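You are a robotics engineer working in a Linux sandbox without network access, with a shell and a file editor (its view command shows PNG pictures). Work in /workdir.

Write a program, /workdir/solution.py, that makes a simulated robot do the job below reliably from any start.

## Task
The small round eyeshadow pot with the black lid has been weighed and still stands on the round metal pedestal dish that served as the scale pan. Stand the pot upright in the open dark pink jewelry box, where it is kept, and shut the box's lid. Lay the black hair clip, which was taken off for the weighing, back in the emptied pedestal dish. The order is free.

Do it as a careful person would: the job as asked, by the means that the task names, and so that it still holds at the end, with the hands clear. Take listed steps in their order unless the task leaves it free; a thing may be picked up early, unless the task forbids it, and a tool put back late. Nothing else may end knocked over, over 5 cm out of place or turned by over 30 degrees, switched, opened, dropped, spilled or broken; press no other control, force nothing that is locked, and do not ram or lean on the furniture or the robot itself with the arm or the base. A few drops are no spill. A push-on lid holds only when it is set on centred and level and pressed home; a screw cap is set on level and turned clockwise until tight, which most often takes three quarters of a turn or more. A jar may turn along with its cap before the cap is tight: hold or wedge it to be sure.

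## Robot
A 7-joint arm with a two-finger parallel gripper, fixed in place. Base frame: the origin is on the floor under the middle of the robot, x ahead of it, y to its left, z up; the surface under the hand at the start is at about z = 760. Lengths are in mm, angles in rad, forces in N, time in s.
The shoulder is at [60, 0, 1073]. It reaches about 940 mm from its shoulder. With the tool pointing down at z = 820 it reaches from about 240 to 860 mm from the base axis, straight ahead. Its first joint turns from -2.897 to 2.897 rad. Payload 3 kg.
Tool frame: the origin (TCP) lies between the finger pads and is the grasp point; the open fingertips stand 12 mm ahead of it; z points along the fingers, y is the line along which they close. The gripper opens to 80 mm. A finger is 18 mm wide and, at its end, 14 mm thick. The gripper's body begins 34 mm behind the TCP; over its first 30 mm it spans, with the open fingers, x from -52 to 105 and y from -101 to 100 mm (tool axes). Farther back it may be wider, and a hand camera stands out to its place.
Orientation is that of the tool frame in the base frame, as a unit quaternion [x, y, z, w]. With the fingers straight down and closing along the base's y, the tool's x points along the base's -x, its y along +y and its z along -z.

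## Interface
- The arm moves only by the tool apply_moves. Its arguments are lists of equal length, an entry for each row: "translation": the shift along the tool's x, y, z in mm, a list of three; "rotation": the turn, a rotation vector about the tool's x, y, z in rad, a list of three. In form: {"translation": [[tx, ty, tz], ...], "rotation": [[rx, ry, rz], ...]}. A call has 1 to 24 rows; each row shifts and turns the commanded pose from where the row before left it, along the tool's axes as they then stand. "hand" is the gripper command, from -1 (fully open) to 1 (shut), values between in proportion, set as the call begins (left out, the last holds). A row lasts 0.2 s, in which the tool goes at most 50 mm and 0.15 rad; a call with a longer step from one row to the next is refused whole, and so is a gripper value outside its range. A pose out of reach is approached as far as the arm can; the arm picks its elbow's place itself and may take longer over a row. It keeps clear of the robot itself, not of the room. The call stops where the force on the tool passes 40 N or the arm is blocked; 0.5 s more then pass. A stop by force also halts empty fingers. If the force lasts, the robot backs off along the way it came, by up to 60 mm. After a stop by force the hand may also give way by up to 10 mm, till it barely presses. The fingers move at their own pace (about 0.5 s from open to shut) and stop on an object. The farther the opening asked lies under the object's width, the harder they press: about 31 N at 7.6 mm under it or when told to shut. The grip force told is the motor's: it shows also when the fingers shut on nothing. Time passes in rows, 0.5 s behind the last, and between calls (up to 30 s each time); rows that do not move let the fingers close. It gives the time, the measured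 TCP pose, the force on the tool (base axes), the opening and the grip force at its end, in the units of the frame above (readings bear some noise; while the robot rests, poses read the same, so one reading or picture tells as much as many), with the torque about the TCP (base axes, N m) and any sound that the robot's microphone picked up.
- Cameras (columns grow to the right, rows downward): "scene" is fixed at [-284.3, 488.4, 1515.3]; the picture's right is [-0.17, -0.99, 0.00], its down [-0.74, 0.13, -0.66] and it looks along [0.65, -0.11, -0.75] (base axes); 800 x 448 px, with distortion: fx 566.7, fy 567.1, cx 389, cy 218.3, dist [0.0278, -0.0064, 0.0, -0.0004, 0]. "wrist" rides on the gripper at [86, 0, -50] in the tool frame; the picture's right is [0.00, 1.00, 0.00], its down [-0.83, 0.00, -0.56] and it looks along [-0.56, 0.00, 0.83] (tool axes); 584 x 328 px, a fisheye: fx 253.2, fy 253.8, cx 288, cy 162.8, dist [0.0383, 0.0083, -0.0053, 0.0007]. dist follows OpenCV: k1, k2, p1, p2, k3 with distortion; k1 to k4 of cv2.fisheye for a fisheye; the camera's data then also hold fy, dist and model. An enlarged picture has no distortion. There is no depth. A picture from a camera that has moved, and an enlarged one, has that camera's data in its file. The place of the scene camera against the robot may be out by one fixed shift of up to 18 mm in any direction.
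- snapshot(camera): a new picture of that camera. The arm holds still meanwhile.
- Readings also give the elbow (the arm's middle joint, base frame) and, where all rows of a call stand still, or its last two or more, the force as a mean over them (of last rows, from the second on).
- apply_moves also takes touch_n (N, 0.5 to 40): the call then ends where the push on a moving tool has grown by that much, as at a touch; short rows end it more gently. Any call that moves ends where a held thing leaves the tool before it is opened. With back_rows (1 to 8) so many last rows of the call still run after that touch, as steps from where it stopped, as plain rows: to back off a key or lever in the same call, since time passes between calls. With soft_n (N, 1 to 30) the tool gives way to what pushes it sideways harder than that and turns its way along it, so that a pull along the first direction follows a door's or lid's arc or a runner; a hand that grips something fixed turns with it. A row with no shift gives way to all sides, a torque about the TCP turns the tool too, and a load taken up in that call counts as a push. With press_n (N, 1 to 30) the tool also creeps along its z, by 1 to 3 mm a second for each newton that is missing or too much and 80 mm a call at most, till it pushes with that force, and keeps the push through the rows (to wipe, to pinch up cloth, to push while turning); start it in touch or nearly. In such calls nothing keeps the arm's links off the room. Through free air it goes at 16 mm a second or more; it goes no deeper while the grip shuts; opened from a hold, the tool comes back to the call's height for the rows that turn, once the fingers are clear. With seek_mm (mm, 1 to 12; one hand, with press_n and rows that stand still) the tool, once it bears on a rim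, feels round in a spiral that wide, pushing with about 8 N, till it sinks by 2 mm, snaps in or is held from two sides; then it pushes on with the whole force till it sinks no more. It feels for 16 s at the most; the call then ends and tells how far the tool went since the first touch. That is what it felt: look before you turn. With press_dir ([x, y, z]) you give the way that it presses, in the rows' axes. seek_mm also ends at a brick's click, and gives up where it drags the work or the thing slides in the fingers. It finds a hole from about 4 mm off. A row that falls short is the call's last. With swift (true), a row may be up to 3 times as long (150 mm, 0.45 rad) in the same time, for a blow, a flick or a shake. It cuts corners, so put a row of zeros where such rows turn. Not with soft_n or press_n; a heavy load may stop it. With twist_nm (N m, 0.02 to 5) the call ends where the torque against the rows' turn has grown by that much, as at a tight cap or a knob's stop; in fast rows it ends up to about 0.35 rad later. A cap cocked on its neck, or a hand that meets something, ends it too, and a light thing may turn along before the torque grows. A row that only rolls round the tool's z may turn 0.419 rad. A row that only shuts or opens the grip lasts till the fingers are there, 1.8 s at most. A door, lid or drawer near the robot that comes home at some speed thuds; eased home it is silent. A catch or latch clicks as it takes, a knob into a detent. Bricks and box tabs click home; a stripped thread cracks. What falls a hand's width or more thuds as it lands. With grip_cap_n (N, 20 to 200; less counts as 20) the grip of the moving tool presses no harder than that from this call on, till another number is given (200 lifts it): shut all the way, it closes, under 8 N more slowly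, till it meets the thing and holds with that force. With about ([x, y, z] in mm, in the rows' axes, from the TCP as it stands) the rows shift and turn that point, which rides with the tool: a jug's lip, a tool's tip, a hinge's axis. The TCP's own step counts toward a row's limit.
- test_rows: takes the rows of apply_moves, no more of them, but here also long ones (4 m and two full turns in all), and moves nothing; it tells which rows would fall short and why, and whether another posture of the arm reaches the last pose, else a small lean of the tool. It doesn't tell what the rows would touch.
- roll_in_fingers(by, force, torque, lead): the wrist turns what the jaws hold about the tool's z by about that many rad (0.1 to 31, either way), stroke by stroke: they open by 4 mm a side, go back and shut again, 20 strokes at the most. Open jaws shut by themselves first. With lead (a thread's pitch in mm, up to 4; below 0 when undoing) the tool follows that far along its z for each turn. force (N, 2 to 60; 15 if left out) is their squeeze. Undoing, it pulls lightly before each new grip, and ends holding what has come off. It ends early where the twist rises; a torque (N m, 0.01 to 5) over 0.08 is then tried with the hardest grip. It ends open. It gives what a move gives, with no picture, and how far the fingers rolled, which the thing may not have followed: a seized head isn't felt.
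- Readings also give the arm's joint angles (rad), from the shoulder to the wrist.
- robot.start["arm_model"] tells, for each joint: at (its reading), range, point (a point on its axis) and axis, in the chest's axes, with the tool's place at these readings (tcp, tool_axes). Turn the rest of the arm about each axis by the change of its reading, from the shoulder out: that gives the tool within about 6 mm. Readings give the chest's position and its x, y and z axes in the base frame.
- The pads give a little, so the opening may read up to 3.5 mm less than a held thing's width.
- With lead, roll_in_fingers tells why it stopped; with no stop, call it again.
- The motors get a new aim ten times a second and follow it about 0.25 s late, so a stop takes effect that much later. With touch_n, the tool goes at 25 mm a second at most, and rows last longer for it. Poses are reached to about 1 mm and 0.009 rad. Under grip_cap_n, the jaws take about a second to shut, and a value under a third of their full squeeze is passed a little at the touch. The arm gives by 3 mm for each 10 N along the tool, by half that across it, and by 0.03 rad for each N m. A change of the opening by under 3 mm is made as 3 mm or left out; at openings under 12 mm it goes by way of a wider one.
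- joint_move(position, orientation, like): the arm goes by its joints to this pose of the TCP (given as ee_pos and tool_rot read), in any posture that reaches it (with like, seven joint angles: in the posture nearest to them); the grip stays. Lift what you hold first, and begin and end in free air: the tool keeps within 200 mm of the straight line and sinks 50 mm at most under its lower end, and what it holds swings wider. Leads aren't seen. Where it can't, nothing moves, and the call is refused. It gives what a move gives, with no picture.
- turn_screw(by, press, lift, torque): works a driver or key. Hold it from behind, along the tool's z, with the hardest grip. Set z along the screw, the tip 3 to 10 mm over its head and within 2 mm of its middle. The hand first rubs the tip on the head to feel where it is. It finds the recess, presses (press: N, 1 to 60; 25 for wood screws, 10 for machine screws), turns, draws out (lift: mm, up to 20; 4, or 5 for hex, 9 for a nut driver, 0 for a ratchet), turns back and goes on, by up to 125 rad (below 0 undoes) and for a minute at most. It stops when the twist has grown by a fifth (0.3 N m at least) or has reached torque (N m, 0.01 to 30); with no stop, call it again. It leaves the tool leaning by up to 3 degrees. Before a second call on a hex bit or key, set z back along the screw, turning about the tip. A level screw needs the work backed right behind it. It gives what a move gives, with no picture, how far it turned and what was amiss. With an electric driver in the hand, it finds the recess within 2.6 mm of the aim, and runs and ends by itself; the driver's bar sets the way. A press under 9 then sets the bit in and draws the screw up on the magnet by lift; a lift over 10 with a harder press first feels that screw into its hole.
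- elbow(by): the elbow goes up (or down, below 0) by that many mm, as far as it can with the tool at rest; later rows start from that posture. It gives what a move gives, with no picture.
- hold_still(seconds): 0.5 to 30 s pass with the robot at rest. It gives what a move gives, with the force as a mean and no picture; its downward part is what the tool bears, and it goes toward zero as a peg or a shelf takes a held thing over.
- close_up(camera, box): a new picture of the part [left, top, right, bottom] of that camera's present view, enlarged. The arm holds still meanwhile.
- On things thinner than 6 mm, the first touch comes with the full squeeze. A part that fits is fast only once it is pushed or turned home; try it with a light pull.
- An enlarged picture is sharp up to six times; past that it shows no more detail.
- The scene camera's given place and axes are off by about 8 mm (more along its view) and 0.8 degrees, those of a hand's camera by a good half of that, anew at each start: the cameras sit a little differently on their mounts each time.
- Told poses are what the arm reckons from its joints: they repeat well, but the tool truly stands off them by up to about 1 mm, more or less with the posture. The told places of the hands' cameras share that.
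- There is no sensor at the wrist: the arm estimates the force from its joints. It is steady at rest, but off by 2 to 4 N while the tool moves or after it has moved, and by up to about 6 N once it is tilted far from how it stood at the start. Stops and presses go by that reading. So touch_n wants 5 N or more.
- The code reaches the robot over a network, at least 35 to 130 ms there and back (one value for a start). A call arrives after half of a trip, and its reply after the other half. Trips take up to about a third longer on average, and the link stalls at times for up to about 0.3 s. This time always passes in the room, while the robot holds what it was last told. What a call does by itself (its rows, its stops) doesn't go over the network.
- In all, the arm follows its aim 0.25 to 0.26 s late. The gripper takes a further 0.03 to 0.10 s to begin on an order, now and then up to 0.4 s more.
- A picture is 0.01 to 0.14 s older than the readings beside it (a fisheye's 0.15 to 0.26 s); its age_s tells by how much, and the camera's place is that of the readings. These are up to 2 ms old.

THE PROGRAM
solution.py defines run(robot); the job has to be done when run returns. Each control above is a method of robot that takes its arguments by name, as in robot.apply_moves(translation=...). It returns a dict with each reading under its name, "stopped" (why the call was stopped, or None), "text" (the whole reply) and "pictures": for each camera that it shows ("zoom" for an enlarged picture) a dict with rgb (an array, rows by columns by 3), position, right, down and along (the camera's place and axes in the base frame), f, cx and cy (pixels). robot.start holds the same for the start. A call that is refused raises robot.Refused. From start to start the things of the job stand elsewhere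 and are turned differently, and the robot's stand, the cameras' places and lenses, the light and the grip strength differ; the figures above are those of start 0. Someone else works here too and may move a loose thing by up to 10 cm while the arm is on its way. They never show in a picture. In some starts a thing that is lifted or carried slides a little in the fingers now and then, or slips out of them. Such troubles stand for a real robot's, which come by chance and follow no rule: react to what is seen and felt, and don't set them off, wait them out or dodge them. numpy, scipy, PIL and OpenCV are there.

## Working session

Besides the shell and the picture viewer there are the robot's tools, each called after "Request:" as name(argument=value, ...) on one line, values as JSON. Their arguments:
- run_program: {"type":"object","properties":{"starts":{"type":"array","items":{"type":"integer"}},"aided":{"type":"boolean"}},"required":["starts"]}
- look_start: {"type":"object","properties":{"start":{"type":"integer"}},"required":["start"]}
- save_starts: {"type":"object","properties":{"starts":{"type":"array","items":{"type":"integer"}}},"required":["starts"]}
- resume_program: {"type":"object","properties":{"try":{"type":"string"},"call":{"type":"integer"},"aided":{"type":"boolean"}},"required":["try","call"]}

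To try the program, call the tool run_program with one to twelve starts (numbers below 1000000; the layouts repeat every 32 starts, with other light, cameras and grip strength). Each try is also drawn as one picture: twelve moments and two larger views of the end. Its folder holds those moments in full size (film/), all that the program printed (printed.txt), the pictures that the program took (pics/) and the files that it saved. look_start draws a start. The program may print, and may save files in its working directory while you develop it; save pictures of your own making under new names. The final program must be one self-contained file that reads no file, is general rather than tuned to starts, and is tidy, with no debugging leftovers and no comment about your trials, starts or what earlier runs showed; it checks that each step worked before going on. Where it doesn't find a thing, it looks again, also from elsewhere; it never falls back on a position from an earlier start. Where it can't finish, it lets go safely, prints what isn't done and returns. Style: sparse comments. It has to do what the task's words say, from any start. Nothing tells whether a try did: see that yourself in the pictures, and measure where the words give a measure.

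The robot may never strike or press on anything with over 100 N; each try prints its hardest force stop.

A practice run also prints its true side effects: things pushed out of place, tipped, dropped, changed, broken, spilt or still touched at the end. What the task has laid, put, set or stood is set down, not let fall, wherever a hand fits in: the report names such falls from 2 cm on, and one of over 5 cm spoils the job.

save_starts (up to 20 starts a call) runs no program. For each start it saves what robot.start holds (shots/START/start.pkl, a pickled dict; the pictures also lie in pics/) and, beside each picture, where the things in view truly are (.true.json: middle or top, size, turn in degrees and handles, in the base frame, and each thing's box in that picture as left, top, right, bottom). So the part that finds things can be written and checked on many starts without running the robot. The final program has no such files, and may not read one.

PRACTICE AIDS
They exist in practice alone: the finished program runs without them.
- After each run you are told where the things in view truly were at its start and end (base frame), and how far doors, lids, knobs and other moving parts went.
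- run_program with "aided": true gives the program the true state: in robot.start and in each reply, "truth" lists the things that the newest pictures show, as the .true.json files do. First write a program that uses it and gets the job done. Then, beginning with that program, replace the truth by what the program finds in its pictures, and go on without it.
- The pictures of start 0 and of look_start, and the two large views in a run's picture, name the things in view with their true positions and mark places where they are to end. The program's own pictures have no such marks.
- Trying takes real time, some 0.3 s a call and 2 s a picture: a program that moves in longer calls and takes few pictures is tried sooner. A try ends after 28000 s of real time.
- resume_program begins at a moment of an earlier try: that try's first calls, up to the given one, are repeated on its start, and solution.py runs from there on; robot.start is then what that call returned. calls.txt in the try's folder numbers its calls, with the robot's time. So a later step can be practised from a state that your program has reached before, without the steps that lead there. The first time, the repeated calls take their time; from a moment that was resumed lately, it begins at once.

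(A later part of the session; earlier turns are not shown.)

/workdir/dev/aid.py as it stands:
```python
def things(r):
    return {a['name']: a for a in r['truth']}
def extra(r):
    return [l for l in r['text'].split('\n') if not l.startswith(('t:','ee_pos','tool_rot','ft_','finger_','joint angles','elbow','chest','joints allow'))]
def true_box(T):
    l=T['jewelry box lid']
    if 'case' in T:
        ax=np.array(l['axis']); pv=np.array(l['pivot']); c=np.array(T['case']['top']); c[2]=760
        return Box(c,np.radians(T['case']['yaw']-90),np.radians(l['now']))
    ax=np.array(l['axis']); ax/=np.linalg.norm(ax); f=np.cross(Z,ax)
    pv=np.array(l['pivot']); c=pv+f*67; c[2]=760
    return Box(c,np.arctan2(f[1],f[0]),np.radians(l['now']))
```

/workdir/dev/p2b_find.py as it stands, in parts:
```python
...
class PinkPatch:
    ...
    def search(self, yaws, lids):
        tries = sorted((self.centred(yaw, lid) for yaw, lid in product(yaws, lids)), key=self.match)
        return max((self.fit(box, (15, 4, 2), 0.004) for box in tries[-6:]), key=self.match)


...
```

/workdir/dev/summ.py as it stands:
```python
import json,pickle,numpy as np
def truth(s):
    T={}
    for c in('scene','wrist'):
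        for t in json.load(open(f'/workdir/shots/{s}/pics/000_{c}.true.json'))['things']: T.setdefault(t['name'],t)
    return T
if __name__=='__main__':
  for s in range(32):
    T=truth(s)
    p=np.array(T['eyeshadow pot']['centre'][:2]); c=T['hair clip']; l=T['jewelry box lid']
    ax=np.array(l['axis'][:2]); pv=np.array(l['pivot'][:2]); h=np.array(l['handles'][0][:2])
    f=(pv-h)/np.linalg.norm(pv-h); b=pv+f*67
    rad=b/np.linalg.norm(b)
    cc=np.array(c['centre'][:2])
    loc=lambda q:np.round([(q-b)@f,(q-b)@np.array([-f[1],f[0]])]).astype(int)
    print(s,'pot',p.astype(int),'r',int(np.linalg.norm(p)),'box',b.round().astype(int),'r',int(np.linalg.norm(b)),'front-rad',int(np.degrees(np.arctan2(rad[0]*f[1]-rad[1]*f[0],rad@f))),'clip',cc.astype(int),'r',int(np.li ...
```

```bash
cd /workdir; cat dev/p2a_view.py dev/p2b_find.py
```

```text
# ---------------------------------------------------------------- pictures

class View:
    """A picture with its camera; mount corrects the camera's place (mm) and turn in its own axes."""

    def __init__(self, picture, hidden=NO_LOAD, mount=np.zeros(6)):
        self.picture, self.rgb = picture, np.asarray(picture['rgb'], np.float32)
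        self.focal = np.array([picture['f'], picture.get('fy', picture['f'])])
        self.middle = np.array([picture['cx'], picture['cy']])
        self.size = np.array(self.rgb.shape[1::-1])
        self.fisheye = picture.get('model') == 'fisheye'
        self.dist = np.array(picture.get('dist', np.zeros(5)), float)
        self.remount(mount)
        clear = np.ones(self.rgb.shape[:2], np.uint8)
        for ball in hidden:
            away = length(ball[:3] - self.position)
            if (ball[:3] - self.position) @ self.axes[:, 2] > 0.4 * away:
                spot, edge = self.project([ball[:3], ball[:3] + (ball[3] + 4) * self.axes[:, 0]])
                cv2.circle(clear, spot.round().astype(int).tolist(), int(length(edge - spot)), 0, -1)
        if self.fisheye:
            pixels = np.indices(clear.shape)[::-1].transpose(1, 2, 0)
            clear[length(pixels - (self.size - 1) / 2) > 0.48 * self.size[0]] = 0
        self.clear = clear

    def remount(self, mount):
        told = camera_axes(self.picture)
        self.position, self.axes = self.picture['position'] + told @ mount[:3], told @ rotation(mount[3:])
        return self

    def bend(self, radius):
        """From the tangent (or, for a fisheye, the angle) off the axis to the picture's radius."""
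        terms = self.dist[:4] if self.fisheye else self.dist[[0, 1, 4]]
        return radius * np.polyval([*terms[::-1], 1], radius ** 2)

    def project(self, points):
        p = (np.asarray(points) - self.position) @ self.axes
        across = length(p[..., :2]) + 1e-9
        angle = np.minimum(np.arctan2(across, p[..., 2]), 1.5 if self.fisheye else 1.0)
        radius = self.bend(angle if self.fisheye else np.tan(angle))
        return self.middle + self.focal * p[..., :2] * (radius / across)[..., None]

    def rays(self, pixels):
        flat = (np.asarray(pixels, float) - self.middle) / self.focal
        radius = bent = length(flat) + 1e-9
        for _ in range(8):
            radius = radius * bent / self.bend(radius)
        angle = radius if self.fisheye else np.arctan(radius)
        own = np.concatenate([flat * (np.sin(angle) / bent)[..., None], np.cos(angle)[..., None]], -1)
        return own @ self.axes.T

    def on_level(self, pixels, z):
        rays = self.rays(pixels)
        return self.position + rays * ((z - self.position[2]) / np.minimum(rays[..., 2], -1e-3))[..., None]

    def sample(self, points):
        """The log colours at a table of points, and which of these are in plain sight."""
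        pixels = self.project(points).astype(np.float32)
        colours = cv2.remap(self.rgb, pixels, None, cv2.INTER_LINEAR, borderMode=cv2.BORDER_REPLICATE)
        return np.log(colours + 8), cv2.remap(self.clear, pixels, None, cv2.INTER_NEAREST) > 0


def level_grid(centre, half, cell):
    steps = np.arange(-round(half / cell), round(half / cell) + 1) * cell
    return centre + steps[None, :, None] * X + steps[:, None, None] * Y


def ray_gap(origin, rays, low, high):
    """How far rays pass outside a block (below zero: through it)."""
    half, offset = np.subtract(high, low) / 2, origin - np.add(high, low) / 2
    normals = np.cross(rays[:, None], np.eye(3))
    normals /= length(normals)[..., None] + 1e-9
    gaps = (np.abs(normals @ offset) - np.abs(normals) @ half).max(1)
    return np.where(rays @ offset < 0, gaps, 200.0)


def box_gaps(box, origin, rays):
    """How far rays pass outside the body and the lid, whose rounded edges make them look smaller."""
    origin, rays, lid = box.local(origin), rays @ turned(Z, box.yaw), turned(Y, -box.lid)
    body, slab = np.array([*BOX_HALF, BOX_RIM]) - 1.5, np.array([LID_LENGTH, BOX_HALF[1], LID_THICK - 2])
    return (ray_gap(origin, rays, body * (-1, -1, 0), body),
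            ray_gap((origin - HINGE) @ lid, rays @ lid, [1, -BOX_HALF[1], 1.5], slab))


# ---------------------------------------------------------------- finding the box

class PinkPatch:
    """The box's part of a picture, as rays through its outline and through the area round it."""

    def __init__(self, view, mask):
        self.view, self.middle = view, np.argwhere(mask)[:, ::-1].mean(0)
        contours = cv2.findContours(mask.astype(np.uint8), cv2.RETR_EXTERNAL, cv2.CHAIN_APPROX_NONE)[0]
        rim = np.vstack([contour[:, 0] for contour in contours])
        rim = rim[cv2.erode(view.clear, np.ones((7, 7)), borderValue=0)[rim[:, 1], rim[:, 0]] > 0]
        self.rim = view.rays(rim[::1 + len(rim) // 300])
        around = (ndimage.distance_transform_edt(~mask) < 0.5 * np.sqrt(mask.sum())) & (view.clear > 0)
        rows, columns = np.random.default_rng(0).permutation(np.argwhere(around))[:4000].T
        self.area, self.pink = view.rays(np.column_stack([columns, rows])), mask[rows, columns]
        self.bluish = np.log(view.rgb[rows, columns] + 8) @ [-1, 0, 1]

    def fit(self, box, scales, stiffness):
        origin, first = self.view.position, np.array([*box.foot[:2], 100 * box.yaw, 100 * box.lid])
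        blur = 0.3 * length(box.foot + BOX_RIM * Z - origin) / self.view.focal[0]

        def make(x):
            return Box(on_table(x), x[2] / 100, np.clip(x[3] / 100, 0, LID_OPEN))

        def misses(x, scale):
            gaps = (np.minimum(*box_gaps(make(x), origin, self.rim)) + blur) / scale
            return np.r_[gaps / np.sqrt(1 + gaps ** 2), stiffness * (x - first), x[3] - 100 * make(x).lid]

        x = first
        for scale in scales:
            x = optimize.least_squares(misses, x, args=(scale,), x_scale=10.0, ftol=1e-3, max_nfev=25).x
        return make(x)

    def match(self, box):
        """How well the box covers the pink (up to 1), with its lid on the bluer part."""
        body, lid = box_gaps(box, self.view.position, self.area)
        inside = np.minimum(body, lid) < 0
        wrong = (self.pink & ~inside).sum() + 0.5 * (inside & ~self.pink).sum()
        lid_only, body_only = self.pink & (lid < 0) & (body > 0), self.pink & (body < 0) & (lid > 0)
        swapped = (min(lid_only.sum(), body_only.sum()) > 20
                   and self.bluish[lid_only].mean() < self.bluish[body_only].mean())
        return 1 - wrong / max(self.pink.sum(), 1) - 0.1 * swapped

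    def centred(self, yaw, lid):
        box = Box(on_table(self.view.on_level(self.middle, TABLE + BOX_RIM)), yaw, lid)
        drop = TABLE + BOX_RIM - self.view.position[2]
        for _ in range(3):
            inside = np.minimum(*box_gaps(box, self.view.position, self.area)) < 0
            if inside.any():
                seen, told = (self.area[part].mean(0) for part in (self.pink, inside))
                box.foot = on_table(box.foot + drop * (seen / min(seen[2], -0.1) - told / min(told[2], -0.1)))
        return box

    def search(self, yaws, lids):
        tries = sorted((self.centred(yaw, lid) for yaw, lid in product(yaws, lids)), key=self.match)
        return max((self.fit(box, (15, 4, 2), 0.004) for box in tries[-6:]), key=self.match)


def pink_patch(view, near=None):
    """Near a known place even faintly pink faces count; elsewhere they would take in the walls."""
    pinkness = np.log(cv2.GaussianBlur(view.rgb, (0, 0), 0.8) + 8) @ [1, -1.9, 0.9]
    mask = (pinkness > (0.62 if near is None else 0.33)) & (view.clear > 0)
    if near is not None:
        rays = view.rays(np.argwhere(mask)[:, ::-1])
        mask[mask.copy()] = length(np.cross(rays, near + BOX_RIM * Z - view.position)) < 270
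    mask = cv2.morphologyEx(mask.astype(np.uint8), cv2.MORPH_OPEN, np.ones((3, 3)))
    labels, count = ndimage.label(cv2.dilate(mask, np.ones((11, 11))))
    sizes = ndimage.sum(mask * np.clip(pinkness - 0.5, 0, 0.5), labels, range(count + 1))
    if sizes.max() < 300:
        return None
    patch = PinkPatch(view, ndimage.binary_fill_holes((labels == sizes.argmax()) & (mask > 0)))
    return patch if len(patch.rim) > 40 else None


# ---------------------------------------------------------------- finding the dish

def trace_ring(view, centre, size, reaches):
    """Fits a level circle to the dark-to-light steps near it; returns its centre and its points."""
    spokes, radius = circle(1.0, 72), size
    sigma = max(0.4, 0.7 * length(centre - view.position) / view.focal[0]) / 0.2
    for reach in reaches:
        radii = radius + np.arange(-reach - 2, reach + 2.01, 0.2)
        points = centre + spokes[:, None] * radii[:, None]
        colours, clear = view.sample(points)
        light = np.exp(colours[..., :2]).mean(-1)
        steps = ndimage.gaussian_filter1d(light / light.mean(1, keepdims=True), sigma, order=1, mode='nearest')
        steps *= 2.5 * sigma * (np.abs(radii - radius) <= reach)
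        edge = points[range(72), steps.argmax(1)][clear.all(1) & (steps.max(1) > 0.2)]
        if len(edge) < 12:
            return centre, edge
        fit = optimize.least_squares(lambda x: np.r_[length(edge[:, :2] - x[:2]) - x[2], [x[2] - size] * 3],
                                     [*centre[:2], radius], loss='soft_l1', f_scale=reach / 8)
        centre, radius = np.array([*fit.x[:2], centre[2]]), fit.x[2]
    return centre, edge[np.abs(fit.fun[:-3]) < 0.4 * reaches[-1]]


def ring_mean(value, radius, cell, count=48):
    """For each cell of a grid, the mean over a ring round it of the map value(outward direction)."""
    total = 0
    for out in circle(1.0, count):
        votes = value(out).astype(np.float32)
        shift = np.column_stack([np.eye(2), -out[:2] * radius / cell])
        total = total + cv2.warpAffine(votes, shift, votes.shape[::-1])
    return total / count


def slopes(colours, clear):
    clear = ndimage.binary_erosion(clear, iterations=2)[..., None]
    return [2.5 * clear * ndimage.gaussian_filter(colours, (1, 1, 0), order=order)
            for order in ((0, 1, 0), (1, 0, 0))]


def dish_votes(view, points, cell):
    """For each point of a level grid, how much of a dark dish's rim is seen round it."""
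    colours, clear = view.sample(points)
    dx, dy = (slope[..., :2].mean(-1) for slope in slopes(colours, clear))
    size = np.hypot(dx, dy) + 1e-6
    votes = ring_mean(lambda out: np.minimum(size / 0.35, 1)
                      * np.clip(((dx * out[0] + dy * out[1]) / size - 0.85) / 0.1, 0, 1), DISH_RADIUS, cell)
    floor, wall, table = (ring_mean(lambda _: colours[..., 1], radius, cell, 16) for radius in (30, 60, 80))
    return votes * np.clip((table - np.minimum(floor, wall) + 0.2) / 0.6, 0, 1)


def dish_places(views):
    """The likeliest places of the dish; the views may disagree by a few centimetres."""
    points = level_grid((TABLE + DISH_RIM) * Z, FAR + 100, 4.0)
    maps = [dish_votes(view, points, 4.0) * view.sample(points)[1] * in_reach(points) for view in views]
    wide = [ndimage.maximum_filter(votes, 21) for votes in maps]
    total = np.max([votes * (1.1 + sum(wide) - own) for votes, own in zip(maps, wide)], 0)
    for _ in range(2):
        if total.max() > 0.55:
            place = points.reshape(-1, 3)[total.argmax()]
            total[length(points - place) < 90] = 0
            yield on_table(place)


def dish_rim(view, near, half):
    """The dish's foot and the points seen of its rim, or None."""
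    points = level_grid(near + DISH_RIM * Z, half + DISH_RADIUS + 20, 2.0)
    votes = dish_votes(view, points, 2.0)
    centre, edge = trace_ring(view, points.reshape(-1, 3)[votes.argmax()], DISH_RADIUS, (5, 2.5))
    return (on_table(centre), edge) if votes.max() > 0.45 and len(edge) > 30 else None


def calibrate(rims, foot):
    """The hand camera's mount and the dish's foot, from the rim's pixels in several views."""
    def misses(x):
        rings = [length(view.remount(x[:6]).on_level(pixels, TABLE + DISH_RIM)[:, :2] - x[6:8]) - x[8]
                 for view, pixels in rims]
        return np.concatenate([x[:3] / 3, x[3:6] / 0.005, (x[8:] - DISH_RADIUS) / 0.4, 0.6 * np.concatenate(rings)])

    fit = optimize.least_squares(misses, [*np.zeros(6), *foot[:2], DISH_RADIUS],
                                 x_scale=[1, 1, 1, 0.004, 0.004, 0.004, 1, 1, 1])
    if np.std(fit.fun[7:]) > 0.6:
        raise Trouble('the views of the dish do not agree')
    return fit.x[:6], on_table(fit.x[6:])


# ---------------------------------------------------------------- finding the pot

def pot_edges(pot, eye):
    """Points on the edges that show of the pot, and the way that these run."""
    if pot.level:
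        spokes = circle(21.6 if pot.up[2] > 0 else 20.4, 48)
        return pot.centre + POT_HEIGHT / 2 * Z + spokes, np.cross(Z, spokes) / 20
    sight, spokes = eye - pot.centre, pot.ring(1.0, 28)
    side = np.cross(pot.up, sight) / length(np.cross(pot.up, sight))
    points = [pot.centre + step * pot.up + sign * radius * side
              for step, radius in ((-9, 21.1), (-3, 21.1), (4, 21.9), (9, 21.9)) for sign in (-1, 1)]
    ways = [pot.up] * len(points)
    for step, radius in ((12.3, 22.0), (0.7, 21.6), (-12.7, 20.4)):
        seen = spokes[(spokes @ sight > 30) | (step * (sight @ pot.up) > 400)]
        points += [*(pot.centre + step * pot.up + radius * seen)]
        ways += [*np.cross(pot.up, seen)]
    return np.array(points), np.array(ways)


class PotSearch:
    """Slides the pot's edges over a picture, on the surface through a point and near that point."""
    CELL, WAYS = 0.8, 16

    def __init__(self, view, floor, half):
        self.eye, self.floor, self.half = view.position, floor, half
        points = level_grid(floor + 20 * Z, half + 42, self.CELL)
        colours, clear = view.sample(points)
        dx, dy = slopes(colours, clear)
        broad = np.hypot(*map(length, slopes(ndimage.gaussian_filter(colours, (2.5, 2.5, 0)), clear)))
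        size = np.hypot(length(dx), length(dy)) + 1e-6
        sharp = np.clip((size - 1.1 * broad) / 0.025 - 0.2, 0, 1)
        shares = [(length(dy * x - dx * y) / size) ** 2 for x, y, _ in circle(1.0, 2 * self.WAYS)[:self.WAYS]]
        self.edges = np.float32(sharp * np.clip((np.array(shares) - 0.65) / 0.25, -0.4, 1))
        self.green = ndimage.gaussian_filter(colours[..., 1], 2)
        self.red = ndimage.gaussian_filter(colours[..., 0], 2) - self.green
        self.corner = points[0, 0]

    def on_plane(self, points):
        rays = points - self.eye
        return (self.eye + rays * (self.corner - self.eye)[2] / rays[:, 2:] - self.corner) / self.CELL

    def mean(self, layers, points, shifts):
        """The mean of each point's layer at that point, for a grid of shifts."""
        firsts, seconds = (self.on_plane(points + shift) for shift in shifts[0, :2])
        return np.mean([cv2.warpAffine(layer, np.array([[step, 0, u], [0, step, v]]), shifts.shape[:2],
                                       flags=cv2.INTER_LINEAR | cv2.WARP_INVERSE_MAP)
                        for layer, (u, v, _), step in zip(layers, firsts, (seconds - firsts)[:, 0])], 0)

    def match(self, pot, half, step):
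        """The pot's best place within half of this one, with a score up to 1."""
        shifts = level_grid(0 * Z, half, step)
        points, ways = pot_edges(pot, self.eye)
        runs = self.on_plane(points + ways) - self.on_plane(points)
        bins = np.round(np.arctan2(runs[:, 1], runs[:, 0]) / np.pi * self.WAYS).astype(int) % self.WAYS
        scores = self.mean([self.edges[i] for i in bins], points, shifts)
        if not pot.level:
            spokes = pot.ring(POT_RADIUS, 24)
            ridge = pot.centre + spokes[np.argsort(spokes @ (pot.centre - self.eye))[:7]]
            body, lid = (self.mean([self.red] * 7, ridge + along * pot.up, shifts) for along in (-6, 7))
            scores *= np.clip(0.4 + (body - lid) / 0.25, 0, 1)
        if self.floor[2] == TABLE:
            top, table = (self.mean([self.green] * 8, pot.centre + 12 * Z + circle(radius, 8), shifts)
                          for radius in (10, 36))
            scores *= np.clip((table - top) / 0.4, 0, 1)
        return scores.max(), Pot(pot.centre + shifts.reshape(-1, 3)[scores.argmax()], pot.up)

    def matches(self, pots, half, step):
        return sorted((self.match(pot, half, step) for pot in pots), key=lambda pair: -pair[0])

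    def level(self):
        pots = [Pot(self.floor + POT_HEIGHT / 2 * Z, up) for up in (Z, -Z)]
        score, pot = self.matches(pots, self.half, self.CELL)[0]
        return score, Pot(pot.centre, Z)

    def on_side(self):
        """Lying, the pot slopes a little, since its lid is wider than its body."""
        pots = [Pot(self.floor + 21 * Z, up) for up in circle(np.cos(0.07), 60) + np.sin(0.07) * Z]
        pots = [Pot(pot.centre, turned(Z, turn) @ pot.up) for _, pot in self.matches(pots, self.half, 1.2)[:4]
                for turn in np.radians([-2, 0, 2])]
        return self.matches(pots, 2.4, 0.6)[0]


def pot_sightings(view, floor, half):
    """The pot near this point of a surface, level or else on its side, as a (misfit, pot) pair."""
    search = PotSearch(view, floor, half)
    score, pot = search.level()
    if score < 0.65:
        score, pot = max((score, pot), search.on_side(), key=lambda pair: pair[0])
    if score > 0.52:
        yield 1 - score, pot


def pot_hints(view, near):
    """Dark patches of the pot's size on the table, as (misfit, pot) pairs; nearer ones fit better."""
    points = level_grid(on_table(near) + 20 * Z, 320, 3.0)
    colours, clear = view.sample(points)
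    green = np.where(clear, colours[..., 1], np.nan)
    inner = np.max([np.roll(green, step, (1, 0)) for step in circle(3, 8)[:, :2].round().astype(int)], 0)
    outer = np.array([np.roll(green, step, (1, 0)) for step in circle(12, 16)[:, :2].round().astype(int)])
    votes = ndimage.gaussian_filter(np.nan_to_num(np.clip((outer - inner - 0.15) / 0.3, 0, 1)).mean(0), 1)
    away = length(points - points[len(points) // 2, len(points) // 2])
    peaks = (votes == ndimage.maximum_filter(votes, 15)) & (votes > 0.55) & (away < 280) & in_reach(points)
    return [(misfit, Pot(place, Z)) for misfit, place in zip((away / 500 - votes)[peaks], points[peaks])]


# ---------------------------------------------------------------- finding the clip

@dataclass
class Blob:
    centre: np.ndarray
    yaw: float
    long: float
    wide: float
    fill: float
    contrast: float


def dark_blobs(view, centre, half, cell, span):
    """Patches on a level plane that are darker than all round them and narrower than span."""
    def disc(width):
        return cv2.getStructuringElement(cv2.MORPH_ELLIPSE, (int(width / cell) | 1,) * 2)

    points = level_grid(centre, half, cell)
    colours, clear = view.sample(points)
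    light = cv2.GaussianBlur(colours[..., :2].mean(-1), (0, 0), 0.6)
    darkness = cv2.morphologyEx(light, cv2.MORPH_BLACKHAT, disc(span))
    clear = ndimage.binary_erosion(clear, iterations=2)
    for level in (0.3, 0.45, 0.6, 0.8, 1.0, 1.3):
        mask = cv2.morphologyEx((darkness > level).astype(np.uint8), cv2.MORPH_CLOSE, disc(5))
        mask = cv2.morphologyEx(ndimage.binary_fill_holes(mask).astype(np.uint8), cv2.MORPH_OPEN, disc(4))
        for contour in cv2.findContours(mask, cv2.RETR_EXTERNAL, cv2.CHAIN_APPROX_NONE)[0]:
            columns, rows = contour[:, 0].T
            (u, v), sides, angle = cv2.minAreaRect(contour)
            wide, long = cell * (np.sort(sides) + 0.5)
            if 30 < long < 90 and clear[rows, columns].all():
                inside = cv2.drawContours(np.zeros_like(mask), [contour], 0, 1, -1) > 0
                yield Blob(points[0, 0] + cell * (u * X + v * Y), np.radians(angle + 90 * (sides[0] < sides[1])),
                           long, wide, cv2.contourArea(contour) / max(np.prod(sides), 1), np.median(darkness[inside]))


def clip_sightings(view, floor, half, cell):
    """Clip-shaped dark patches on the surface through this point, as (misfit, clip) pairs."""
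    for blob in dark_blobs(view, floor + CLIP_HEIGHT / 2 * Z, half, cell, 30):
        ray = blob.centre - view.position
        slant = np.abs(ray @ turned(Z, blob.yaw) / ray[2]) * CLIP_HEIGHT * 0.7
        blur = cell + ray @ ray / abs(ray[2]) / view.focal[0]
        misfit = (abs(blob.long - CLIP_LENGTH - slant[0]) / (4 + blur)
                  + abs(blob.wide - CLIP_WIDTH - slant[1]) / (3 + blur)
                  + max(0.8 - blob.fill, 0) / 0.15 + max(0.9 - blob.contrast, 0) / 0.4)
        if misfit < 2.0 and in_reach(blob.centre):
            yield misfit, Clip(blob.centre, blob.yaw)


# ---------------------------------------------------------------- taking pictures

def likeliest(sightings):
    """The things sighted, best first and each place once."""
    things = []
    for _, thing in sorted(sightings, key=lambda pair: pair[0]):
        if all(length(thing.centre - other.centre) > 45 for other in things):
            things.append(thing)
    return things


class Eyes:
    def __init__(self, robot, arm):
        self.robot, self.arm, self.mount = robot, arm, np.zeros(6)
        self.lens = View(robot.start['pictures']['wrist'])

    def hand_view(self, picture):
        balls = np.vstack([PALM[PALM[:, 0] < 40], finger_balls(self.arm.gap), self.arm.load])
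        balls[:, :3] = self.arm.position + balls[:, :3] @ self.arm.axes.T
        return View(picture, balls, self.mount)

    def scene(self):
        return View(self.robot.snapshot(camera='scene')['pictures']['scene'])

    def wide(self):
        return self.hand_view(self.robot.snapshot(camera='wrist')['pictures']['wrist'])

    def close(self, centre, radius):
        """An enlarged picture of this level circle."""
        arm = self.arm
        own = ((centre + circle(radius, 12) - arm.position) @ arm.axes - arm.lens) @ arm.lens_axes
        pixels = self.lens.project(self.lens.position + own @ self.lens.axes.T)
        low, high = np.maximum(pixels.min(0), 0), np.minimum(pixels.max(0), self.lens.size)
        if (high - low).min() < 24:
            return self.wide()
        reply = self.robot.close_up(camera='wrist', box=[int(edge) for edge in (*low, *high)])
        return self.hand_view(reply['pictures']['zoom'])
```

```bash
cd /workdir; ls runs/029_start31; cat runs/029_start31/printed.txt; wc -l runs/029_start31/log.txt; cat dev/build.sh; ls dev
```

```text
calls.txt
film
film.png
joints.txt
log.txt
pics
printed.txt
solution.py
w002.pkl
w005.pkl
w007.pkl
w009.pkl
w011.pkl
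w013.pkl
w015.pkl
w017.pkl
w020.pkl
w029.pkl
w031.pkl
w033.pkl
w034.pkl
w037.pkl
w039.pkl
w045.pkl
w047.pkl
w052.pkl
w054.pkl
w057.pkl
w067.pkl
w069.pkl
w071.pkl
w074.pkl
w080.pkl
w086.pkl
w088.pkl
w090.pkl
w093.pkl
w100.pkl
w102.pkl
w105.pkl
w111.pkl
w117.pkl
w119.pkl
w121.pkl
w124.pkl
w134.pkl
w136.pkl
w138.pkl
w141.pkl
w148.pkl
w150.pkl
w154.pkl
w160.pkl
w166.pkl
survey: the arm stopped on its way (out of reach)
The pot fell into the box, too deep to be taken again; it may be upside down.
True True True
True True True
lay_clip: the fingers did not get hold of the thing
True True True
94 runs/029_start31/log.txt
cd /workdir/dev; cat p0_head.py p1_motion.py p2a_view.py p2b_find.py p3_task.py > ../solution.py
[ "$1" = spy ] && cat spy.py >> ../solution.py
[ -n "$2" ] && cat $2 >> ../solution.py
python3 -m py_compile ../solution.py; rm -rf ../__pycache__
aid.py
bak1_p2b.py
bak1_p3.py
bak2_p2b.py
bak3_p1.py
bak3_p2b.py
bak3_p3.py
build.sh
build_aided.sh
data.py
g.png
g2.png
grid.py
handv.py
lg.sh
lib0.py
m_scene_0.png
m_scene_16.png
m_scene_24.png
m_scene_8.png
m_wrist_0.png
m_wrist_16.png
mont.py
mounts.pkl
old_p3_task.py
p0_head.py
p1_motion.py
p2_truth.py
p2a_view.py
p2b_find.py
p3_task.py
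plan.py
pot3.res
showv.py
sim.py
spy.py
summ.py
t27.py
t27b.py
t_bg.py
t_box.py
t_box2.py
t_box3.py
t_box4.py
t_cal.py
t_cal2.py
t_clip.py
t_col.py
t_d5.py
t_dish.py
t_fix.py
t_g.py
t_g2.py
t_g3.py
t_g4.py
t_g5.py
t_j.py
t_j2.py
t_ly.py
t_map.py
t_mir.py
t_place.py
t_pot.py
t_pot2.py
t_pot3.py
t_pot4.py
t_pot5.py
t_shape.py
t_sp.py
t_top.py
t_v.py
x_drop.py
x_drop2.py
x_flip.py
x_home.py
x_stage.py
x_stage2.py
```

```bash
cd /workdir; cat dev/spy.py; cut -c1-200 runs/029_start31/log.txt
```

```text
# ======== development hooks
import pickle, time
class Spy:
    def __init__(s, robot):
        s._r = robot; s.start = robot.start; s.Refused = robot.Refused; s.T = {}; s.n = 0; s.t = 0; s.see(robot.start)
    def see(s, r):
        s.t = r.get('t', s.t)
        if 'joint angles' in r:
            with open('joints.txt', 'a') as f: print(s.n, r['joint angles'], r['ee_pos'], r['tool_rot'], r.get('elbow'), r['finger_gap'], file=f)
        for t in r.get('truth', []):
            o = s.T.get(t['name'])
            if t['name'] == 'hair clip':
                arm = [x for x in r['truth'] if x['name'] == 'black hair clip arm']
                ref = arm[0] if arm else o
                if ref is None or length(np.subtract(t['centre'], ref['centre'])) > (30 if arm else 110): continue
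            s.T[t['name']] = t
        for l in r['text'].split('\n'):
            if l.startswith(('heard', 'out of')) or (l.startswith('stopped') and 'touch' not in l): LOG(f'call {s.n}', l[:110])
    def __getattr__(s, k):
        def f(**a):
            r = getattr(s._r, k)(**a); s.n += 1; s.see(r); return r
        return f
def LOG(*a):
    with open('log.txt', 'a') as f: print(*a, file=f)
def traced(cls, name, show):
    old = getattr(cls, name)
    def new(self, *a, **k):
        try: r = old(self, *a, **k)
        except Trouble as e:
            LOG(f'[{SPY.n} t{SPY.t:.0f}] {name} TROUBLE {e}'); raise
        with np.printoptions(precision=1, suppress=True, linewidth=200): LOG(f'[{SPY.n} t{SPY.t:.0f}] {name}', show(self, r))
        return r
    new.__name__ = name; setattr(cls, name, new)
def boxs(j, r): b = j.room.box; return b and f'{r} {b.foot[:2]} {np.degrees(b.yaw):.1f} lid {np.degrees(b.lid):.0f}'
for n in ('box_from', 'check_box'): traced(Job, n, boxs)
traced(Job, 'see_dish', lambda j, r: f'{j.room.dish[:2]} {len(r[1])}')
traced(Job, 'survey', lambda j, r: f'{j.room.dish[:2]} {j.eyes.mount[:3]} {np.degrees(j.eyes.mount[3:])}')
for n in ('see_pot', 'find_pot'): traced(Job, n, lambda j, r: j.pot)
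traced(Job, 'see_clip', lambda j, r: f'{j.clip.centre} {np.degrees(j.clip.yaw):.0f}')
traced(Job, 'lower', lambda j, r: f'short {r:.1f} at {j.arm.position} {np.degrees(j.arm.pose[3:])} gap {j.arm.gap} f {j.arm.reply["ft_force"]}')
traced(Job, 'close_on', lambda j, r: j.arm.gap)
for n in ('stow_pot', 'shut_lid', 'lay_clip'): traced(Job, n, lambda j, r: r)
_hv = Eyes.hand_view
def hand_view(self, picture):
    pickle.dump(dict(pics=[picture], T=dict(SPY.T), pos=self.arm.position, axes=self.arm.axes, gap=self.arm.gap, load=self.arm.load, mount=self.mount, joints=self.arm.joints), open(f'w{SPY.n:03d}.pkl', 'wb'))
    return _hv(self, picture)
Eyes.hand_view = hand_view
_run = run
def run(robot):
    global SPY
    SPY = Spy(robot); t = time.process_time(); _run(SPY); LOG('cpu', time.process_time() - t, 'calls', SPY.n)
[2 t0] box_from True [226.6 741.2] 305.5 lid 100
call 3 out of reach, approached as far as the arm can: row 1 (row 1: the arm would meet the robot's body; short by 10
[3 t2] survey TROUBLE the arm stopped on its way (out of reach)
[7 t7] see_dish [482.9 422.8] 59
[9 t9] see_dish [481.5 421.9] 58
[11 t12] see_dish [483.6 425.5] 70
[13 t16] see_dish [480.5 428.4] 71
[15 t20] box_from True [252.  741.3] 305.7 lid 100
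[15 t20] survey [480.4 425. ] [ 1.8 -2.7  4.3] [0.1 0.1 0.1]
[17 t25] see_dish [480.7 424.9] 70
[17 t25] find_pot Pot(centre=array([480.7, 425.7, 846.5]), up=array([0., 0., 1.]))
[20 t29] see_pot Pot(centre=array([479.9, 426.5, 846.5]), up=array([0., 0., 1.]))
[22 t34] lower short 0.7 at [480.  426.9 860.7] [60.  0.  0.] gap 59.1 f [-0.4, 0.6, 0.8]
[23 t36] close_on 43.7
call 26 heard: thud
[29 t51] box_from True [251.2 741.2] 305.7 lid 100
TRUE eyeshadow pot [304.0, 778.0, 775.0] 0 21.0 r 395.0
STAGED pot
[31 t55] see_dish [480.6 425.2] 71
[33 t60] box_from True [252.6 741.1] 305.6 lid 100
[34 t60] find_pot Pot(centre=array([306.9, 777. , 777.5]), up=array([0., 0., 1.]))
[34 t60] stow_pot True
[37 t64] box_from True [251.8 741. ] 305.5 lid 100
[39 t70] check_box None [251.8 741. ] 305.5 lid 100
[42 t81] shut_lid False
[45 t87] box_from True [252.4 740.3] 305.6 lid 3
[47 t89] check_box None [252.4 740.3] 305.6 lid 3
call 49 heard: click
call 49 stopped in row 8: the force on the tool changed by as much as was asked; the commanded pose now lies on the ro
[49 t95] lower short -0.1 at [280.6 701.3 873.9] [65.5 -0.2  0. ] gap 0.0 f [-1.2, 0.2, 1.0]
[50 t97] shut_lid True
[54 t100] see_clip [401.3 538.4 763.5] 122
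[57 t106] see_clip [402.8 536.7 763.5] 123
[59 t113] lower short 0.1 at [402.8 537.5 773.6] [-57.3   0.    0. ] gap 36.1 f [-0.6, 1.4, 0.7]
[60 t114] close_on 9.9
[67 t125] see_dish [480.4 425.2] 59
TRUE hair clip [471.0, 433.0, 838.0] 0 -44.0 r 12.0
STAGED clip
[69 t127] see_dish [480.3 425.1] 63
[71 t128] see_clip [473.1 432.3 837.5] 136
[74 t132] see_clip [473.3 432.4 837.5] 135
[76 t139] lower short -0.9 at [473.5 432.1 846.6] [-45.   0.   0.] gap 35.9 f [-0.1, 0.0, 1.3]
[77 t140] close_on 9.9
[80 t144] see_dish [480.8 425.8] 55
call 82 stopped in row 6: the force on the tool changed by as much as was asked; the commanded pose now lies on the ro
[82 t150] lower short 0.2 at [481.6 425.4 846.9] [-45.   -0.2  -0.2] gap 9.9 f [-0.2, 0.6, 0.8]
[84 t154] lay_clip False
[86 t156] see_dish [480.4 425.3] 66
[86 t156] lay_clip True
[88 t158] see_dish [480.6 425.1] 59
[90 t160] see_clip [481.8 426.1 837.5] 134
[93 t163] see_clip [482.  426.2 837.5] 135
[95 t170] lower short 0.7 at [482.7 426.1 848.2] [-45.   0.   0.] gap 35.9 f [-1.1, 1.0, 1.3]
call 96 stopped in row 1: the force on the tool passed its limit at 40 N (the readings are from after the stop); the c
[98 t174] close_on TROUBLE the fingers did not get hold of the thing
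TRUE hair clip [481.0, 428.0, 838.0] 0 -45.0 r 3.0
STAGED clip
[100 t176] see_dish [480.6 425.3] 61
[102 t178] see_clip [482.6 426.7 837.5] 134
[105 t182] see_clip [483.2 426.8 837.5] 134
[107 t189] lower short 0.6 at [482.9 426.9 848.1] [-45.7   0.    0. ] gap 35.6 f [-0.1, 1.6, 0.7]
[108 t190] close_on 9.9
[111 t194] see_dish [481.  425.6] 56
call 113 stopped in row 7: the force on the tool changed by as much as was asked; the commanded pose now lies on the ro
[113 t200] lower short 0.2 at [480.  426.1 847.2] [-45.5  -0.1   0.3] gap 9.9 f [-1.0, 0.4, 1.3]
[115 t204] lay_clip False
[117 t206] see_dish [480.6 425.1] 65
[117 t206] lay_clip True
[119 t207] see_dish [480.5 424.9] 62
[121 t209] see_clip [480.2 427.1 837.5] 134
[124 t213] see_clip [480.3 427.4 837.5] 134
[126 t220] lower short -0.8 at [481.1 427.4 846.7] [-46.4   0.    0. ] gap 35.9 f [0.3, 0.2, 1.1]
[127 t221] close_on 9.9
[134 t230] see_dish [480.6 425.1] 61
TRUE hair clip [486.0, 425.0, 838.0] 0 -46.0 r 5.0
STAGED clip
[136 t232] see_dish [480.6 425. ] 65
[138 t234] see_clip [488.1 424.1 837.5] 133
[141 t238] see_clip [488.6 424.6 837.5] 134
[143 t245] lower short 0.4 at [489.  425.3 847.9] [-46.4   0.    0. ] gap 35.9 f [-1.4, 0.4, 0.7]
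call 144 stopped in row 1: the force on the tool passed its limit at 64 N (the readings are from after the stop); the c
[146 t250] close_on TROUBLE the fingers did not get hold of the thing
[146 t250] lay_clip TROUBLE the fingers did not get hold of the thing
[148 t252] see_dish [480.7 425.5] 61
[150 t254] see_clip [489.4 426.3 837.5] 133
[154 t262] see_clip [487.2 427.6 837.5] 134
[156 t269] lower short -0.5 at [486.9 427.5 847. ] [133.8   0.    0. ] gap 35.6 f [-0.1, 0.8, 0.8]
[157 t270] close_on 10.3
[160 t274] see_dish [480.6 424. ] 63
call 162 stopped in row 7: the force on the tool changed by as much as was asked; the commanded pose now lies on the ro
[162 t280] lower short 0.0 at [480.3 424.5 846.9] [133.7   0.    0.1] gap 10.3 f [-0.1, 0.6, 0.5]
[164 t284] lay_clip False
[166 t286] see_dish [480.8 425. ] 71
[166 t286] lay_clip True
```

```bash
cd /workdir; sed -n '1,4p;93,99p;141,147p' runs/029_start31/calls.txt | cut -c1-700; grep -E '^(2|3|4|95|96|97|143|144|145) ' runs/029_start31/joints.txt; cat dev/t_v.py; python3 dev/t_v.py 029_start31 93 100 141 148
```

```text
1 0.1 s snapshot
2 0.1 s snapshot
3 1.5 s apply_moves
4 1.6 s snapshot
93 163.3 s close_up
94 168.3 s apply_moves
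95 169.7 s apply_moves
96 170.5 s apply_moves
97 171.7 s apply_moves
98 174.5 s apply_moves
99 176.2 s apply_moves
141 238.4 s close_up
142 243.5 s apply_moves
143 245.0 s apply_moves
144 246.0 s apply_moves
145 247.3 s apply_moves
146 250.1 s apply_moves
147 251.9 s apply_moves
3 [0.819, -0.461, 0.731, 2.07, 0.305, 1.431, 1.417] [-6.5, 454.0, 1201.5] [-0.017, 1.0, 0.001, 0.0] [-39.1, -25.1, 1383.1] 80.0
95 [1.14, 0.508, -0.354, 2.026, 0.281, 0.653, 1.391] [482.7, 426.1, 848.2] [0.384, 0.923, 0.001, 0.0] [177.9, 189.1, 1311.1] 35.9
96 [1.138, 0.506, -0.351, 2.028, 0.281, 0.648, 1.382] [482.7, 426.2, 848.7] [0.38, 0.925, 0.002, 0.001] [179.0, 189.1, 1312.0] 9.7
97 [1.138, 0.506, -0.351, 2.028, 0.281, 0.646, 1.381] [482.4, 426.0, 847.9] [0.38, 0.925, 0.002, 0.001] [179.0, 189.1, 1312.0] 35.6
143 [1.121, 0.517, -0.344, 2.009, 0.279, 0.66, 1.407] [489.0, 425.3, 847.9] [0.395, 0.919, 0.001, 0.0] [182.2, 188.9, 1310.0] 35.9
144 [1.121, 0.513, -0.344, 2.012, 0.279, 0.653, 1.405] [489.4, 425.0, 848.6] [0.395, 0.919, 0.003, 0.0] [182.2, 188.9, 1310.0] 8.5
145 [1.121, 0.513, -0.344, 2.012, 0.279, 0.653, 1.405] [489.5, 425.0, 848.6] [0.395, 0.919, 0.003, 0.0] [182.2, 188.9, 1310.0] 35.6
from data import *
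ims=[]
for k in sys.argv[2:]:
  for n,v,T,d in wshots(f'{sys.argv[1]}/w{int(k):03d}.pkl'):
    im=np.ascontiguousarray(np.clip(v.rgb*(.5+.5*v.clear[...,None]),0,255).astype(np.uint8)); cv2.putText(im,n,(5,30),0,1,(0,255,0),2); ims.append(im)
sheet(ims,4,h=280)
```

```bash
cd /workdir; grep -c . runs/*/log.txt | wc -l; grep -H "passed its limit" runs/*/log.txt | cut -c1-140
```

```text
47
runs/026_start20/log.txt:call 133 stopped in row 1: the force on the tool passed its limit at 40 N (the readings are from after the stop); t
runs/029_start31/log.txt:call 96 stopped in row 1: the force on the tool passed its limit at 40 N (the readings are from after the stop); th
runs/029_start31/log.txt:call 144 stopped in row 1: the force on the tool passed its limit at 64 N (the readings are from after the stop); t
```

```bash
cd /workdir; grep -B4 -A4 "passed its limit" runs/026_start20/log.txt | cut -c1-170; python3 - <<'E'
import pickle
d=pickle.load(open('runs/029_start31/w141.pkl','rb'))
for k,v in d['T'].items():
    if 'clip' in k or 'dish' in k: print(k,v)
E
```

```text
[122 t241] see_dish [590.9  48. ] 68
[126 t244] see_clip [554.4 142.8 763.5] 6
[130 t252] see_clip [550.2 141.6 763.5] 6
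[132 t259] lower short -1.0 at [540.6 142.2 775.2] [166.1 -11.3 -46.2] gap 35.8 f [0.1, 1.1, 1.1]
call 133 stopped in row 1: the force on the tool passed its limit at 40 N (the readings are from after the stop); the c
[133 t260] close_on 10.2
[136 t267] see_dish [589.7  48.4] 51
[138 t273] lower short -2.7 at [589.4  55.1 849.1] [ 91.1 -31.   -1. ] gap 11.8 f [-0.2, -0.6, 4.4]
[140 t277] lay_clip False
clip stand {'name': 'clip stand', 'top': [479.0, 426.0, 834.0], 'size': [80.0, 80.0], 'yaw': -45.0}
hair clip {'name': 'hair clip', 'centre': [486.0, 425.0, 838.0], 'size': [52.0, 11.0, 7.0], 'yaw': -46.0, 'tilt': 0, 'foot_top_z': [834.0, 841.0]}
pedestal dish {'name': 'pedestal dish', 'centre': [479.0, 426.0, 807.0], 'size': [132.0, 129.0, 93.0], 'yaw': -45.0, 'tilt': 0, 'foot_top_z': [760.0, 853.0]}
black hair clip arm {'name': 'black hair clip arm', 'centre': [486.0, 425.0, 840.0], 'moves': 'turns', 'axis': [-0.72, -0.69, 0.0], 'pivot': [479.0, 432.0, 839.0], 'now': -0.0, 'shut_open': [0.0, 24.0]}
gold hair clip arm {'name': 'gold hair clip arm', 'centre': [658.0, 870.0, 766.0], 'moves': 'turns', 'axis': [-0.71, -0.71, 0.0], 'pivot': [651.0, 877.0, 765.0], 'now': -0.0, 'shut_open': [0.0, 24.0]}
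```

View /workdir/dev/g.png

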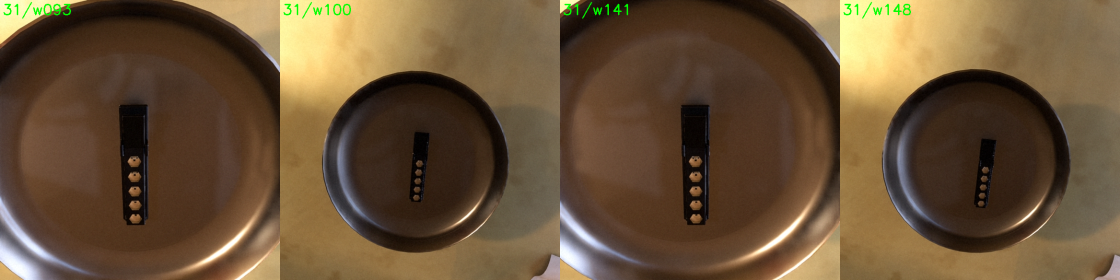

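```bash
cd /workdir; python3 - <<'E'
import glob,re
rows=[]
for f in sorted(glob.glob('runs/*/log.txt')):
    L=open(f).read().split('\n')
    for i,l in enumerate(L):
        if 'close_on' in l:
            prev=[p for p in L[max(0,i-4):i] if ' lower ' in p]
            if not prev: continue
            m=re.search(r'at \[([^\]]*)\] \[([^\]]*)\] gap ([\d.]+)',prev[-1])
            if not m: continue
            p=list(map(float,m[1].split())); a=list(map(float,m[2].split())); g=float(m[3])
            if g<45 and abs(a[1])<3 and abs(a[2])<3:
                fl=834 if p[2]>800 else 760
                rows.append((round(p[2]-12-fl,1),fl,f[5:-8],l.split('close_on')[1][:12],'LIMIT' if 'limit' in L[i-1] else ''))
for r in sorted(rows): print(*r)
E
```

```text
0.6 834 029_start31  9.9 
0.7 760 018_start101  9.6 
0.7 760 026_start20  9.9 
0.7 834 029_start18  10.3 
0.7 834 029_start18  10.3 
0.7 834 029_start31  9.9 
0.8 760 018_start104  10.4 
0.9 760 018_start100  10.4 
1.0 834 029_start24  9.9 
1.0 834 029_start24  9.9 
1.0 834 029_start31  10.3 
1.2 834 029_start21  10.0 
1.2 834 029_start21  10.0 
1.2 834 029_start24  5.0 
1.3 834 029_start24  9.6 
1.4 760 018_start105  9.8 
1.4 760 026_start28  9.9 
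1.5 760 018_start104  10.1 
1.5 760 019_start106  9.9 
1.5 760 028_start26  10.2 
1.5 760 028_start26  TROUBLE the 
1.5 760 028_start27  6.1 
1.5 760 028_start30  10.0 
1.5 760 029_start18  9.9 
1.6 760 029_start31  9.9 
1.7 760 028_start27  9.9 
1.7 834 029_start21  9.8 
1.8 760 018_start103  10.1 
1.8 760 023_start10  9.9 
1.8 834 029_start21  9.6 
1.9 760 018_start104  TROUBLE the 
1.9 760 019_start109  6.8 
1.9 834 029_start24  9.6 
1.9 834 029_start31  TROUBLE the LIMIT
2.1 760 026_start17  TROUBLE the 
2.1 834 029_start21  9.6 
2.1 834 029_start31  9.9 
2.2 760 023_start0  9.7 
2.2 760 028_start20  TROUBLE the 
2.2 834 029_start18  9.7 
2.2 834 029_start31  TROUBLE the LIMIT
2.3 760 019_start107  9.6 
2.4 760 028_start2  9.9 
2.5 760 026_start1  6.8 
```

```bash
cd /workdir; grep -n -e TRUE -e TROUBLE -e STAGED -e see_clip -e close_on -e 'lay_clip' runs/029_start24/log.txt | cut -c1-120 | head -60; cat dev/data.py
```

```text
13:[24 t38] close_on 44.0
16:TRUE eyeshadow pot [611.0, 229.0, 775.0] 0 -174.0 r 241.0
17:STAGED pot
31:[55 t96] see_clip TROUBLE the clip is not where it was
32:[57 t101] see_clip [448.6  42.5 763.5] 178
33:[60 t104] see_clip [448.8  42.1 763.5] 178
35:[63 t112] close_on 9.6
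37:TRUE hair clip [642.0, -21.0, 838.0] 0 -1.0 r 17.0
38:STAGED clip
40:[74 t127] see_clip [639.9 -21.2 837.5] 178
41:[77 t130] see_clip [639.  -21.2 837.5] 179
43:[80 t138] close_on 9.6
47:[87 t154] lay_clip False
49:[89 t156] lay_clip True
51:[93 t159] see_clip [626.4  -9.4 837.5] 88
52:[96 t163] see_clip [626.9  -9.7 837.5] 88
54:[99 t171] close_on 9.6
57:TRUE hair clip [620.0, -11.0, 838.0] 0 86.0 r 8.0
58:STAGED clip
60:[110 t184] see_clip [617.5 -12.1 837.5] 86
61:[113 t188] see_clip [617.7 -12.7 837.5] 86
63:[116 t196] close_on 9.9
67:[123 t209] lay_clip False
69:[125 t210] lay_clip True
71:[129 t214] see_clip [627.3 -11.3 837.5] 86
72:[132 t218] see_clip [627.5 -11.6 837.5] 86
74:[135 t226] close_on 9.9
76:TRUE hair clip [635.0, -2.0, 839.0] 91 88.0 r 11.0
77:STAGED clip
79:[150 t244] see_clip TROUBLE the clip is not where it was
80:[152 t248] see_clip TROUBLE the clip is not where it was
81:[162 t270] see_clip TROUBLE the clip is not where it was
82:[164 t273] see_clip TROUBLE the clip is not where it was
83:[168 t283] see_clip TROUBLE the clip is not where it was
84:[173 t296] lay_clip TROUBLE the clip is not in sight
86:[178 t304] see_clip [632.8  -1.9 837.5] 90
87:[181 t309] see_clip [634.   -0.4 837.5] 90
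89:[184 t317] close_on 5.0
93:[191 t333] lay_clip False
95:[200 t345] see_clip TROUBLE the clip is not where it was
96:[202 t348] see_clip TROUBLE the clip is not where it was
97:[211 t368] see_clip TROUBLE the clip is not where it was
98:[215 t379] see_clip TROUBLE the clip is not where it was
99:[217 t380] see_clip TROUBLE the clip is not where it was
100:[224 t396] see_clip TROUBLE the clip is not where it was
101:[224 t396] lay_clip TROUBLE the clip is not in sight
103:[233 t413] see_clip TROUBLE the clip is not where it was
104:[242 t433] see_clip TROUBLE the clip is not where it was
105:[252 t456] see_clip TROUBLE the clip is not where it was
106:[252 t456] lay_clip TROUBLE the clip is not in sight
108:[254 t461] lay_clip True
import sys,glob,pickle,time,os; sys.path.insert(0,'/workdir/dev')
os.environ['OMP_NUM_THREADS']='1'
exec(''.join(open('/workdir/dev/'+f).read() for f in ('p0_head.py','p1_motion.py','aid.py','p2a_view.py')))
for f in ('p2b_find.py',):
    if os.path.exists('/workdir/dev/'+f): exec(open('/workdir/dev/'+f).read())
from summ import truth
def hidden(pos,axes,gap,load=NO_LOAD):
    b=np.vstack([PALM[PALM[:,2]>-60][:,:],finger_balls(gap),load]); b=b[b[:,0]<40]
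    return np.column_stack([pos+b[:,:3]@axes.T,b[:,3]])
def starts(ns):
    for n in ns:
        s=pickle.load(open(f'/workdir/shots/{n}/start.pkl','rb')); T=truth(n)
        h=hidden(np.array(s['ee_pos']),Rotation.from_quat(s['tool_rot']).as_matrix(),80)
        yield n,View(s['pictures']['scene']),View(s['pictures']['wrist'],h),T,s
def shots(pat):
    for f in sorted(glob.glob('/workdir/runs/'+pat)):
        d=pickle.load(open(f,'rb')); h=hidden(d['pos'],d['axes'],d['gap'],d['load'])
        yield f.split('start')[-1][:-4],[View(p,h) for p in d['pics']],d['T'],d
def box_of(T):
    if 'jewelry box' in T:
        y=np.radians(T['jewelry box']['yaw']-90); c=np.array(T['jewelry box']['centre'])-3*heading(y); c[2]=TABLE
        return Box(c,y,np.radians(T['jewelry box lid']['now']))
    return true_box(T)
def sheet(ims,cols,out='/workdir/dev/g.png',h=None):
    ims=[np.clip(i,0,255).astype(np.uint8) for i in ims]; ims=[i if i.ndim==3 else np.dstack([i]*3) for i in ims]
    if h: ims=[cv2.resize(i,(int(i.shape[1]*h/i.shape[0]),h),interpolation=cv2.INTER_AREA) for i in ims]
    rows=[np.hstack(ims[i:i+cols]) for i in range(0,len(ims),cols)]; W=max(r.shape[1] for r in rows)
    cv2.imwrite(out,np.vstack([np.pad(r,((0,0),(0,W-r.shape[1]),(0,0))) for r in rows])[...,::-1])
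def wshots(pat):
    for f in sorted(glob.glob('/workdir/runs/'+pat)):
        d=pickle.load(open(f,'rb')); h=hidden(d['pos'],d['axes'],d['gap'],d['load'])
        yield f.split('start')[-1][:-4],View(d['pics'][0],h,d['mount']),d['T'],d
```

```bash
cd /workdir; sed -n '76,108p' runs/029_start24/log.txt | cut -c1-130; ls runs/029_start24/ | grep pkl | tr '\n' ' '; cd dev; python3 t_v.py 029_start24 145 176 178 181 193 226 254 
```

```text
TRUE hair clip [635.0, -2.0, 839.0] 91 88.0 r 11.0
STAGED clip
[144 t237] see_dish [627.8 -10.7] 64
[150 t244] see_clip TROUBLE the clip is not where it was
[152 t248] see_clip TROUBLE the clip is not where it was
[162 t270] see_clip TROUBLE the clip is not where it was
[164 t273] see_clip TROUBLE the clip is not where it was
[168 t283] see_clip TROUBLE the clip is not where it was
[173 t296] lay_clip TROUBLE the clip is not in sight
[176 t302] see_dish [627.7 -10.6] 64
[178 t304] see_clip [632.8  -1.9 837.5] 90
[181 t309] see_clip [634.   -0.4 837.5] 90
[183 t316] lower short -0.3 at [634.2  -0.4 847.2] [90.  0.  0.] gap 35.6 f [-0.3, -0.6, 1.0]
[184 t317] close_on 5.0
[187 t323] see_dish [629.1 -11.5] 62
call 189 stopped in row 7: the force on the tool changed by as much as was asked; the commanded pose now lies on the ro
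[189 t329] lower short -0.1 at [629.5 -12.  847.1] [-179.8   -0.     0.1] gap 5.0 f [-1.2, -0.5, 1.5]
[191 t333] lay_clip False
[193 t334] see_dish [627.7 -10.7] 64
[200 t345] see_clip TROUBLE the clip is not where it was
[202 t348] see_clip TROUBLE the clip is not where it was
[211 t368] see_clip TROUBLE the clip is not where it was
[215 t379] see_clip TROUBLE the clip is not where it was
[217 t380] see_clip TROUBLE the clip is not where it was
[224 t396] see_clip TROUBLE the clip is not where it was
[224 t396] lay_clip TROUBLE the clip is not in sight
[226 t401] see_dish [628.1 -10.5] 59
[233 t413] see_clip TROUBLE the clip is not where it was
[242 t433] see_clip TROUBLE the clip is not where it was
[252 t456] see_clip TROUBLE the clip is not where it was
[252 t456] lay_clip TROUBLE the clip is not in sight
[254 t461] see_dish [628.2 -10.6] 65
[254 t461] lay_clip True
w002.pkl w004.pkl w006.pkl w008.pkl w010.pkl w012.pkl w014.pkl w016.pkl w018.pkl w021.pkl w030.pkl w032.pkl w034.pkl w035.pkl w038.pkl w040.pkl w046.pkl w048.pkl w053.pkl w055.pkl w057.pkl w060.pkl w070.pkl w072.pkl w074.pkl w077.pkl w083.pkl w089.pkl w091.pkl w093.pkl w096.pkl w106.pkl w108.pkl w110.pkl w113.pkl w119.pkl w125.pkl w127.pkl w129.pkl w132.pkl w142.pkl w144.pkl w146.pkl w148.pkl w150.pkl w152.pkl w155.pkl w158.pkl w160.pkl w162.pkl w164.pkl w166.pkl w168.pkl w170.pkl w173.pkl w176.pkl w178.pkl w181.pkl w187.pkl w193.pkl w195.pkl w198.pkl w200.pkl w202.pkl w204.pkl w207.pkl w209.pkl w211.pkl w213.pkl w215.pkl w217.pkl w219.pkl w222.pkl w224.pkl w226.pkl w228.pkl w231.pkl w233.pkl w235.pkl w238.pkl w240.pkl w242.pkl w244.pkl w247.pkl w250.pkl w252.pkl w254.pkl 
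```

```bash
cd /workdir/dev; python3 t_v.py 029_start24 144 176 178 181 193 226 254 55
```

```text
(no output)
```

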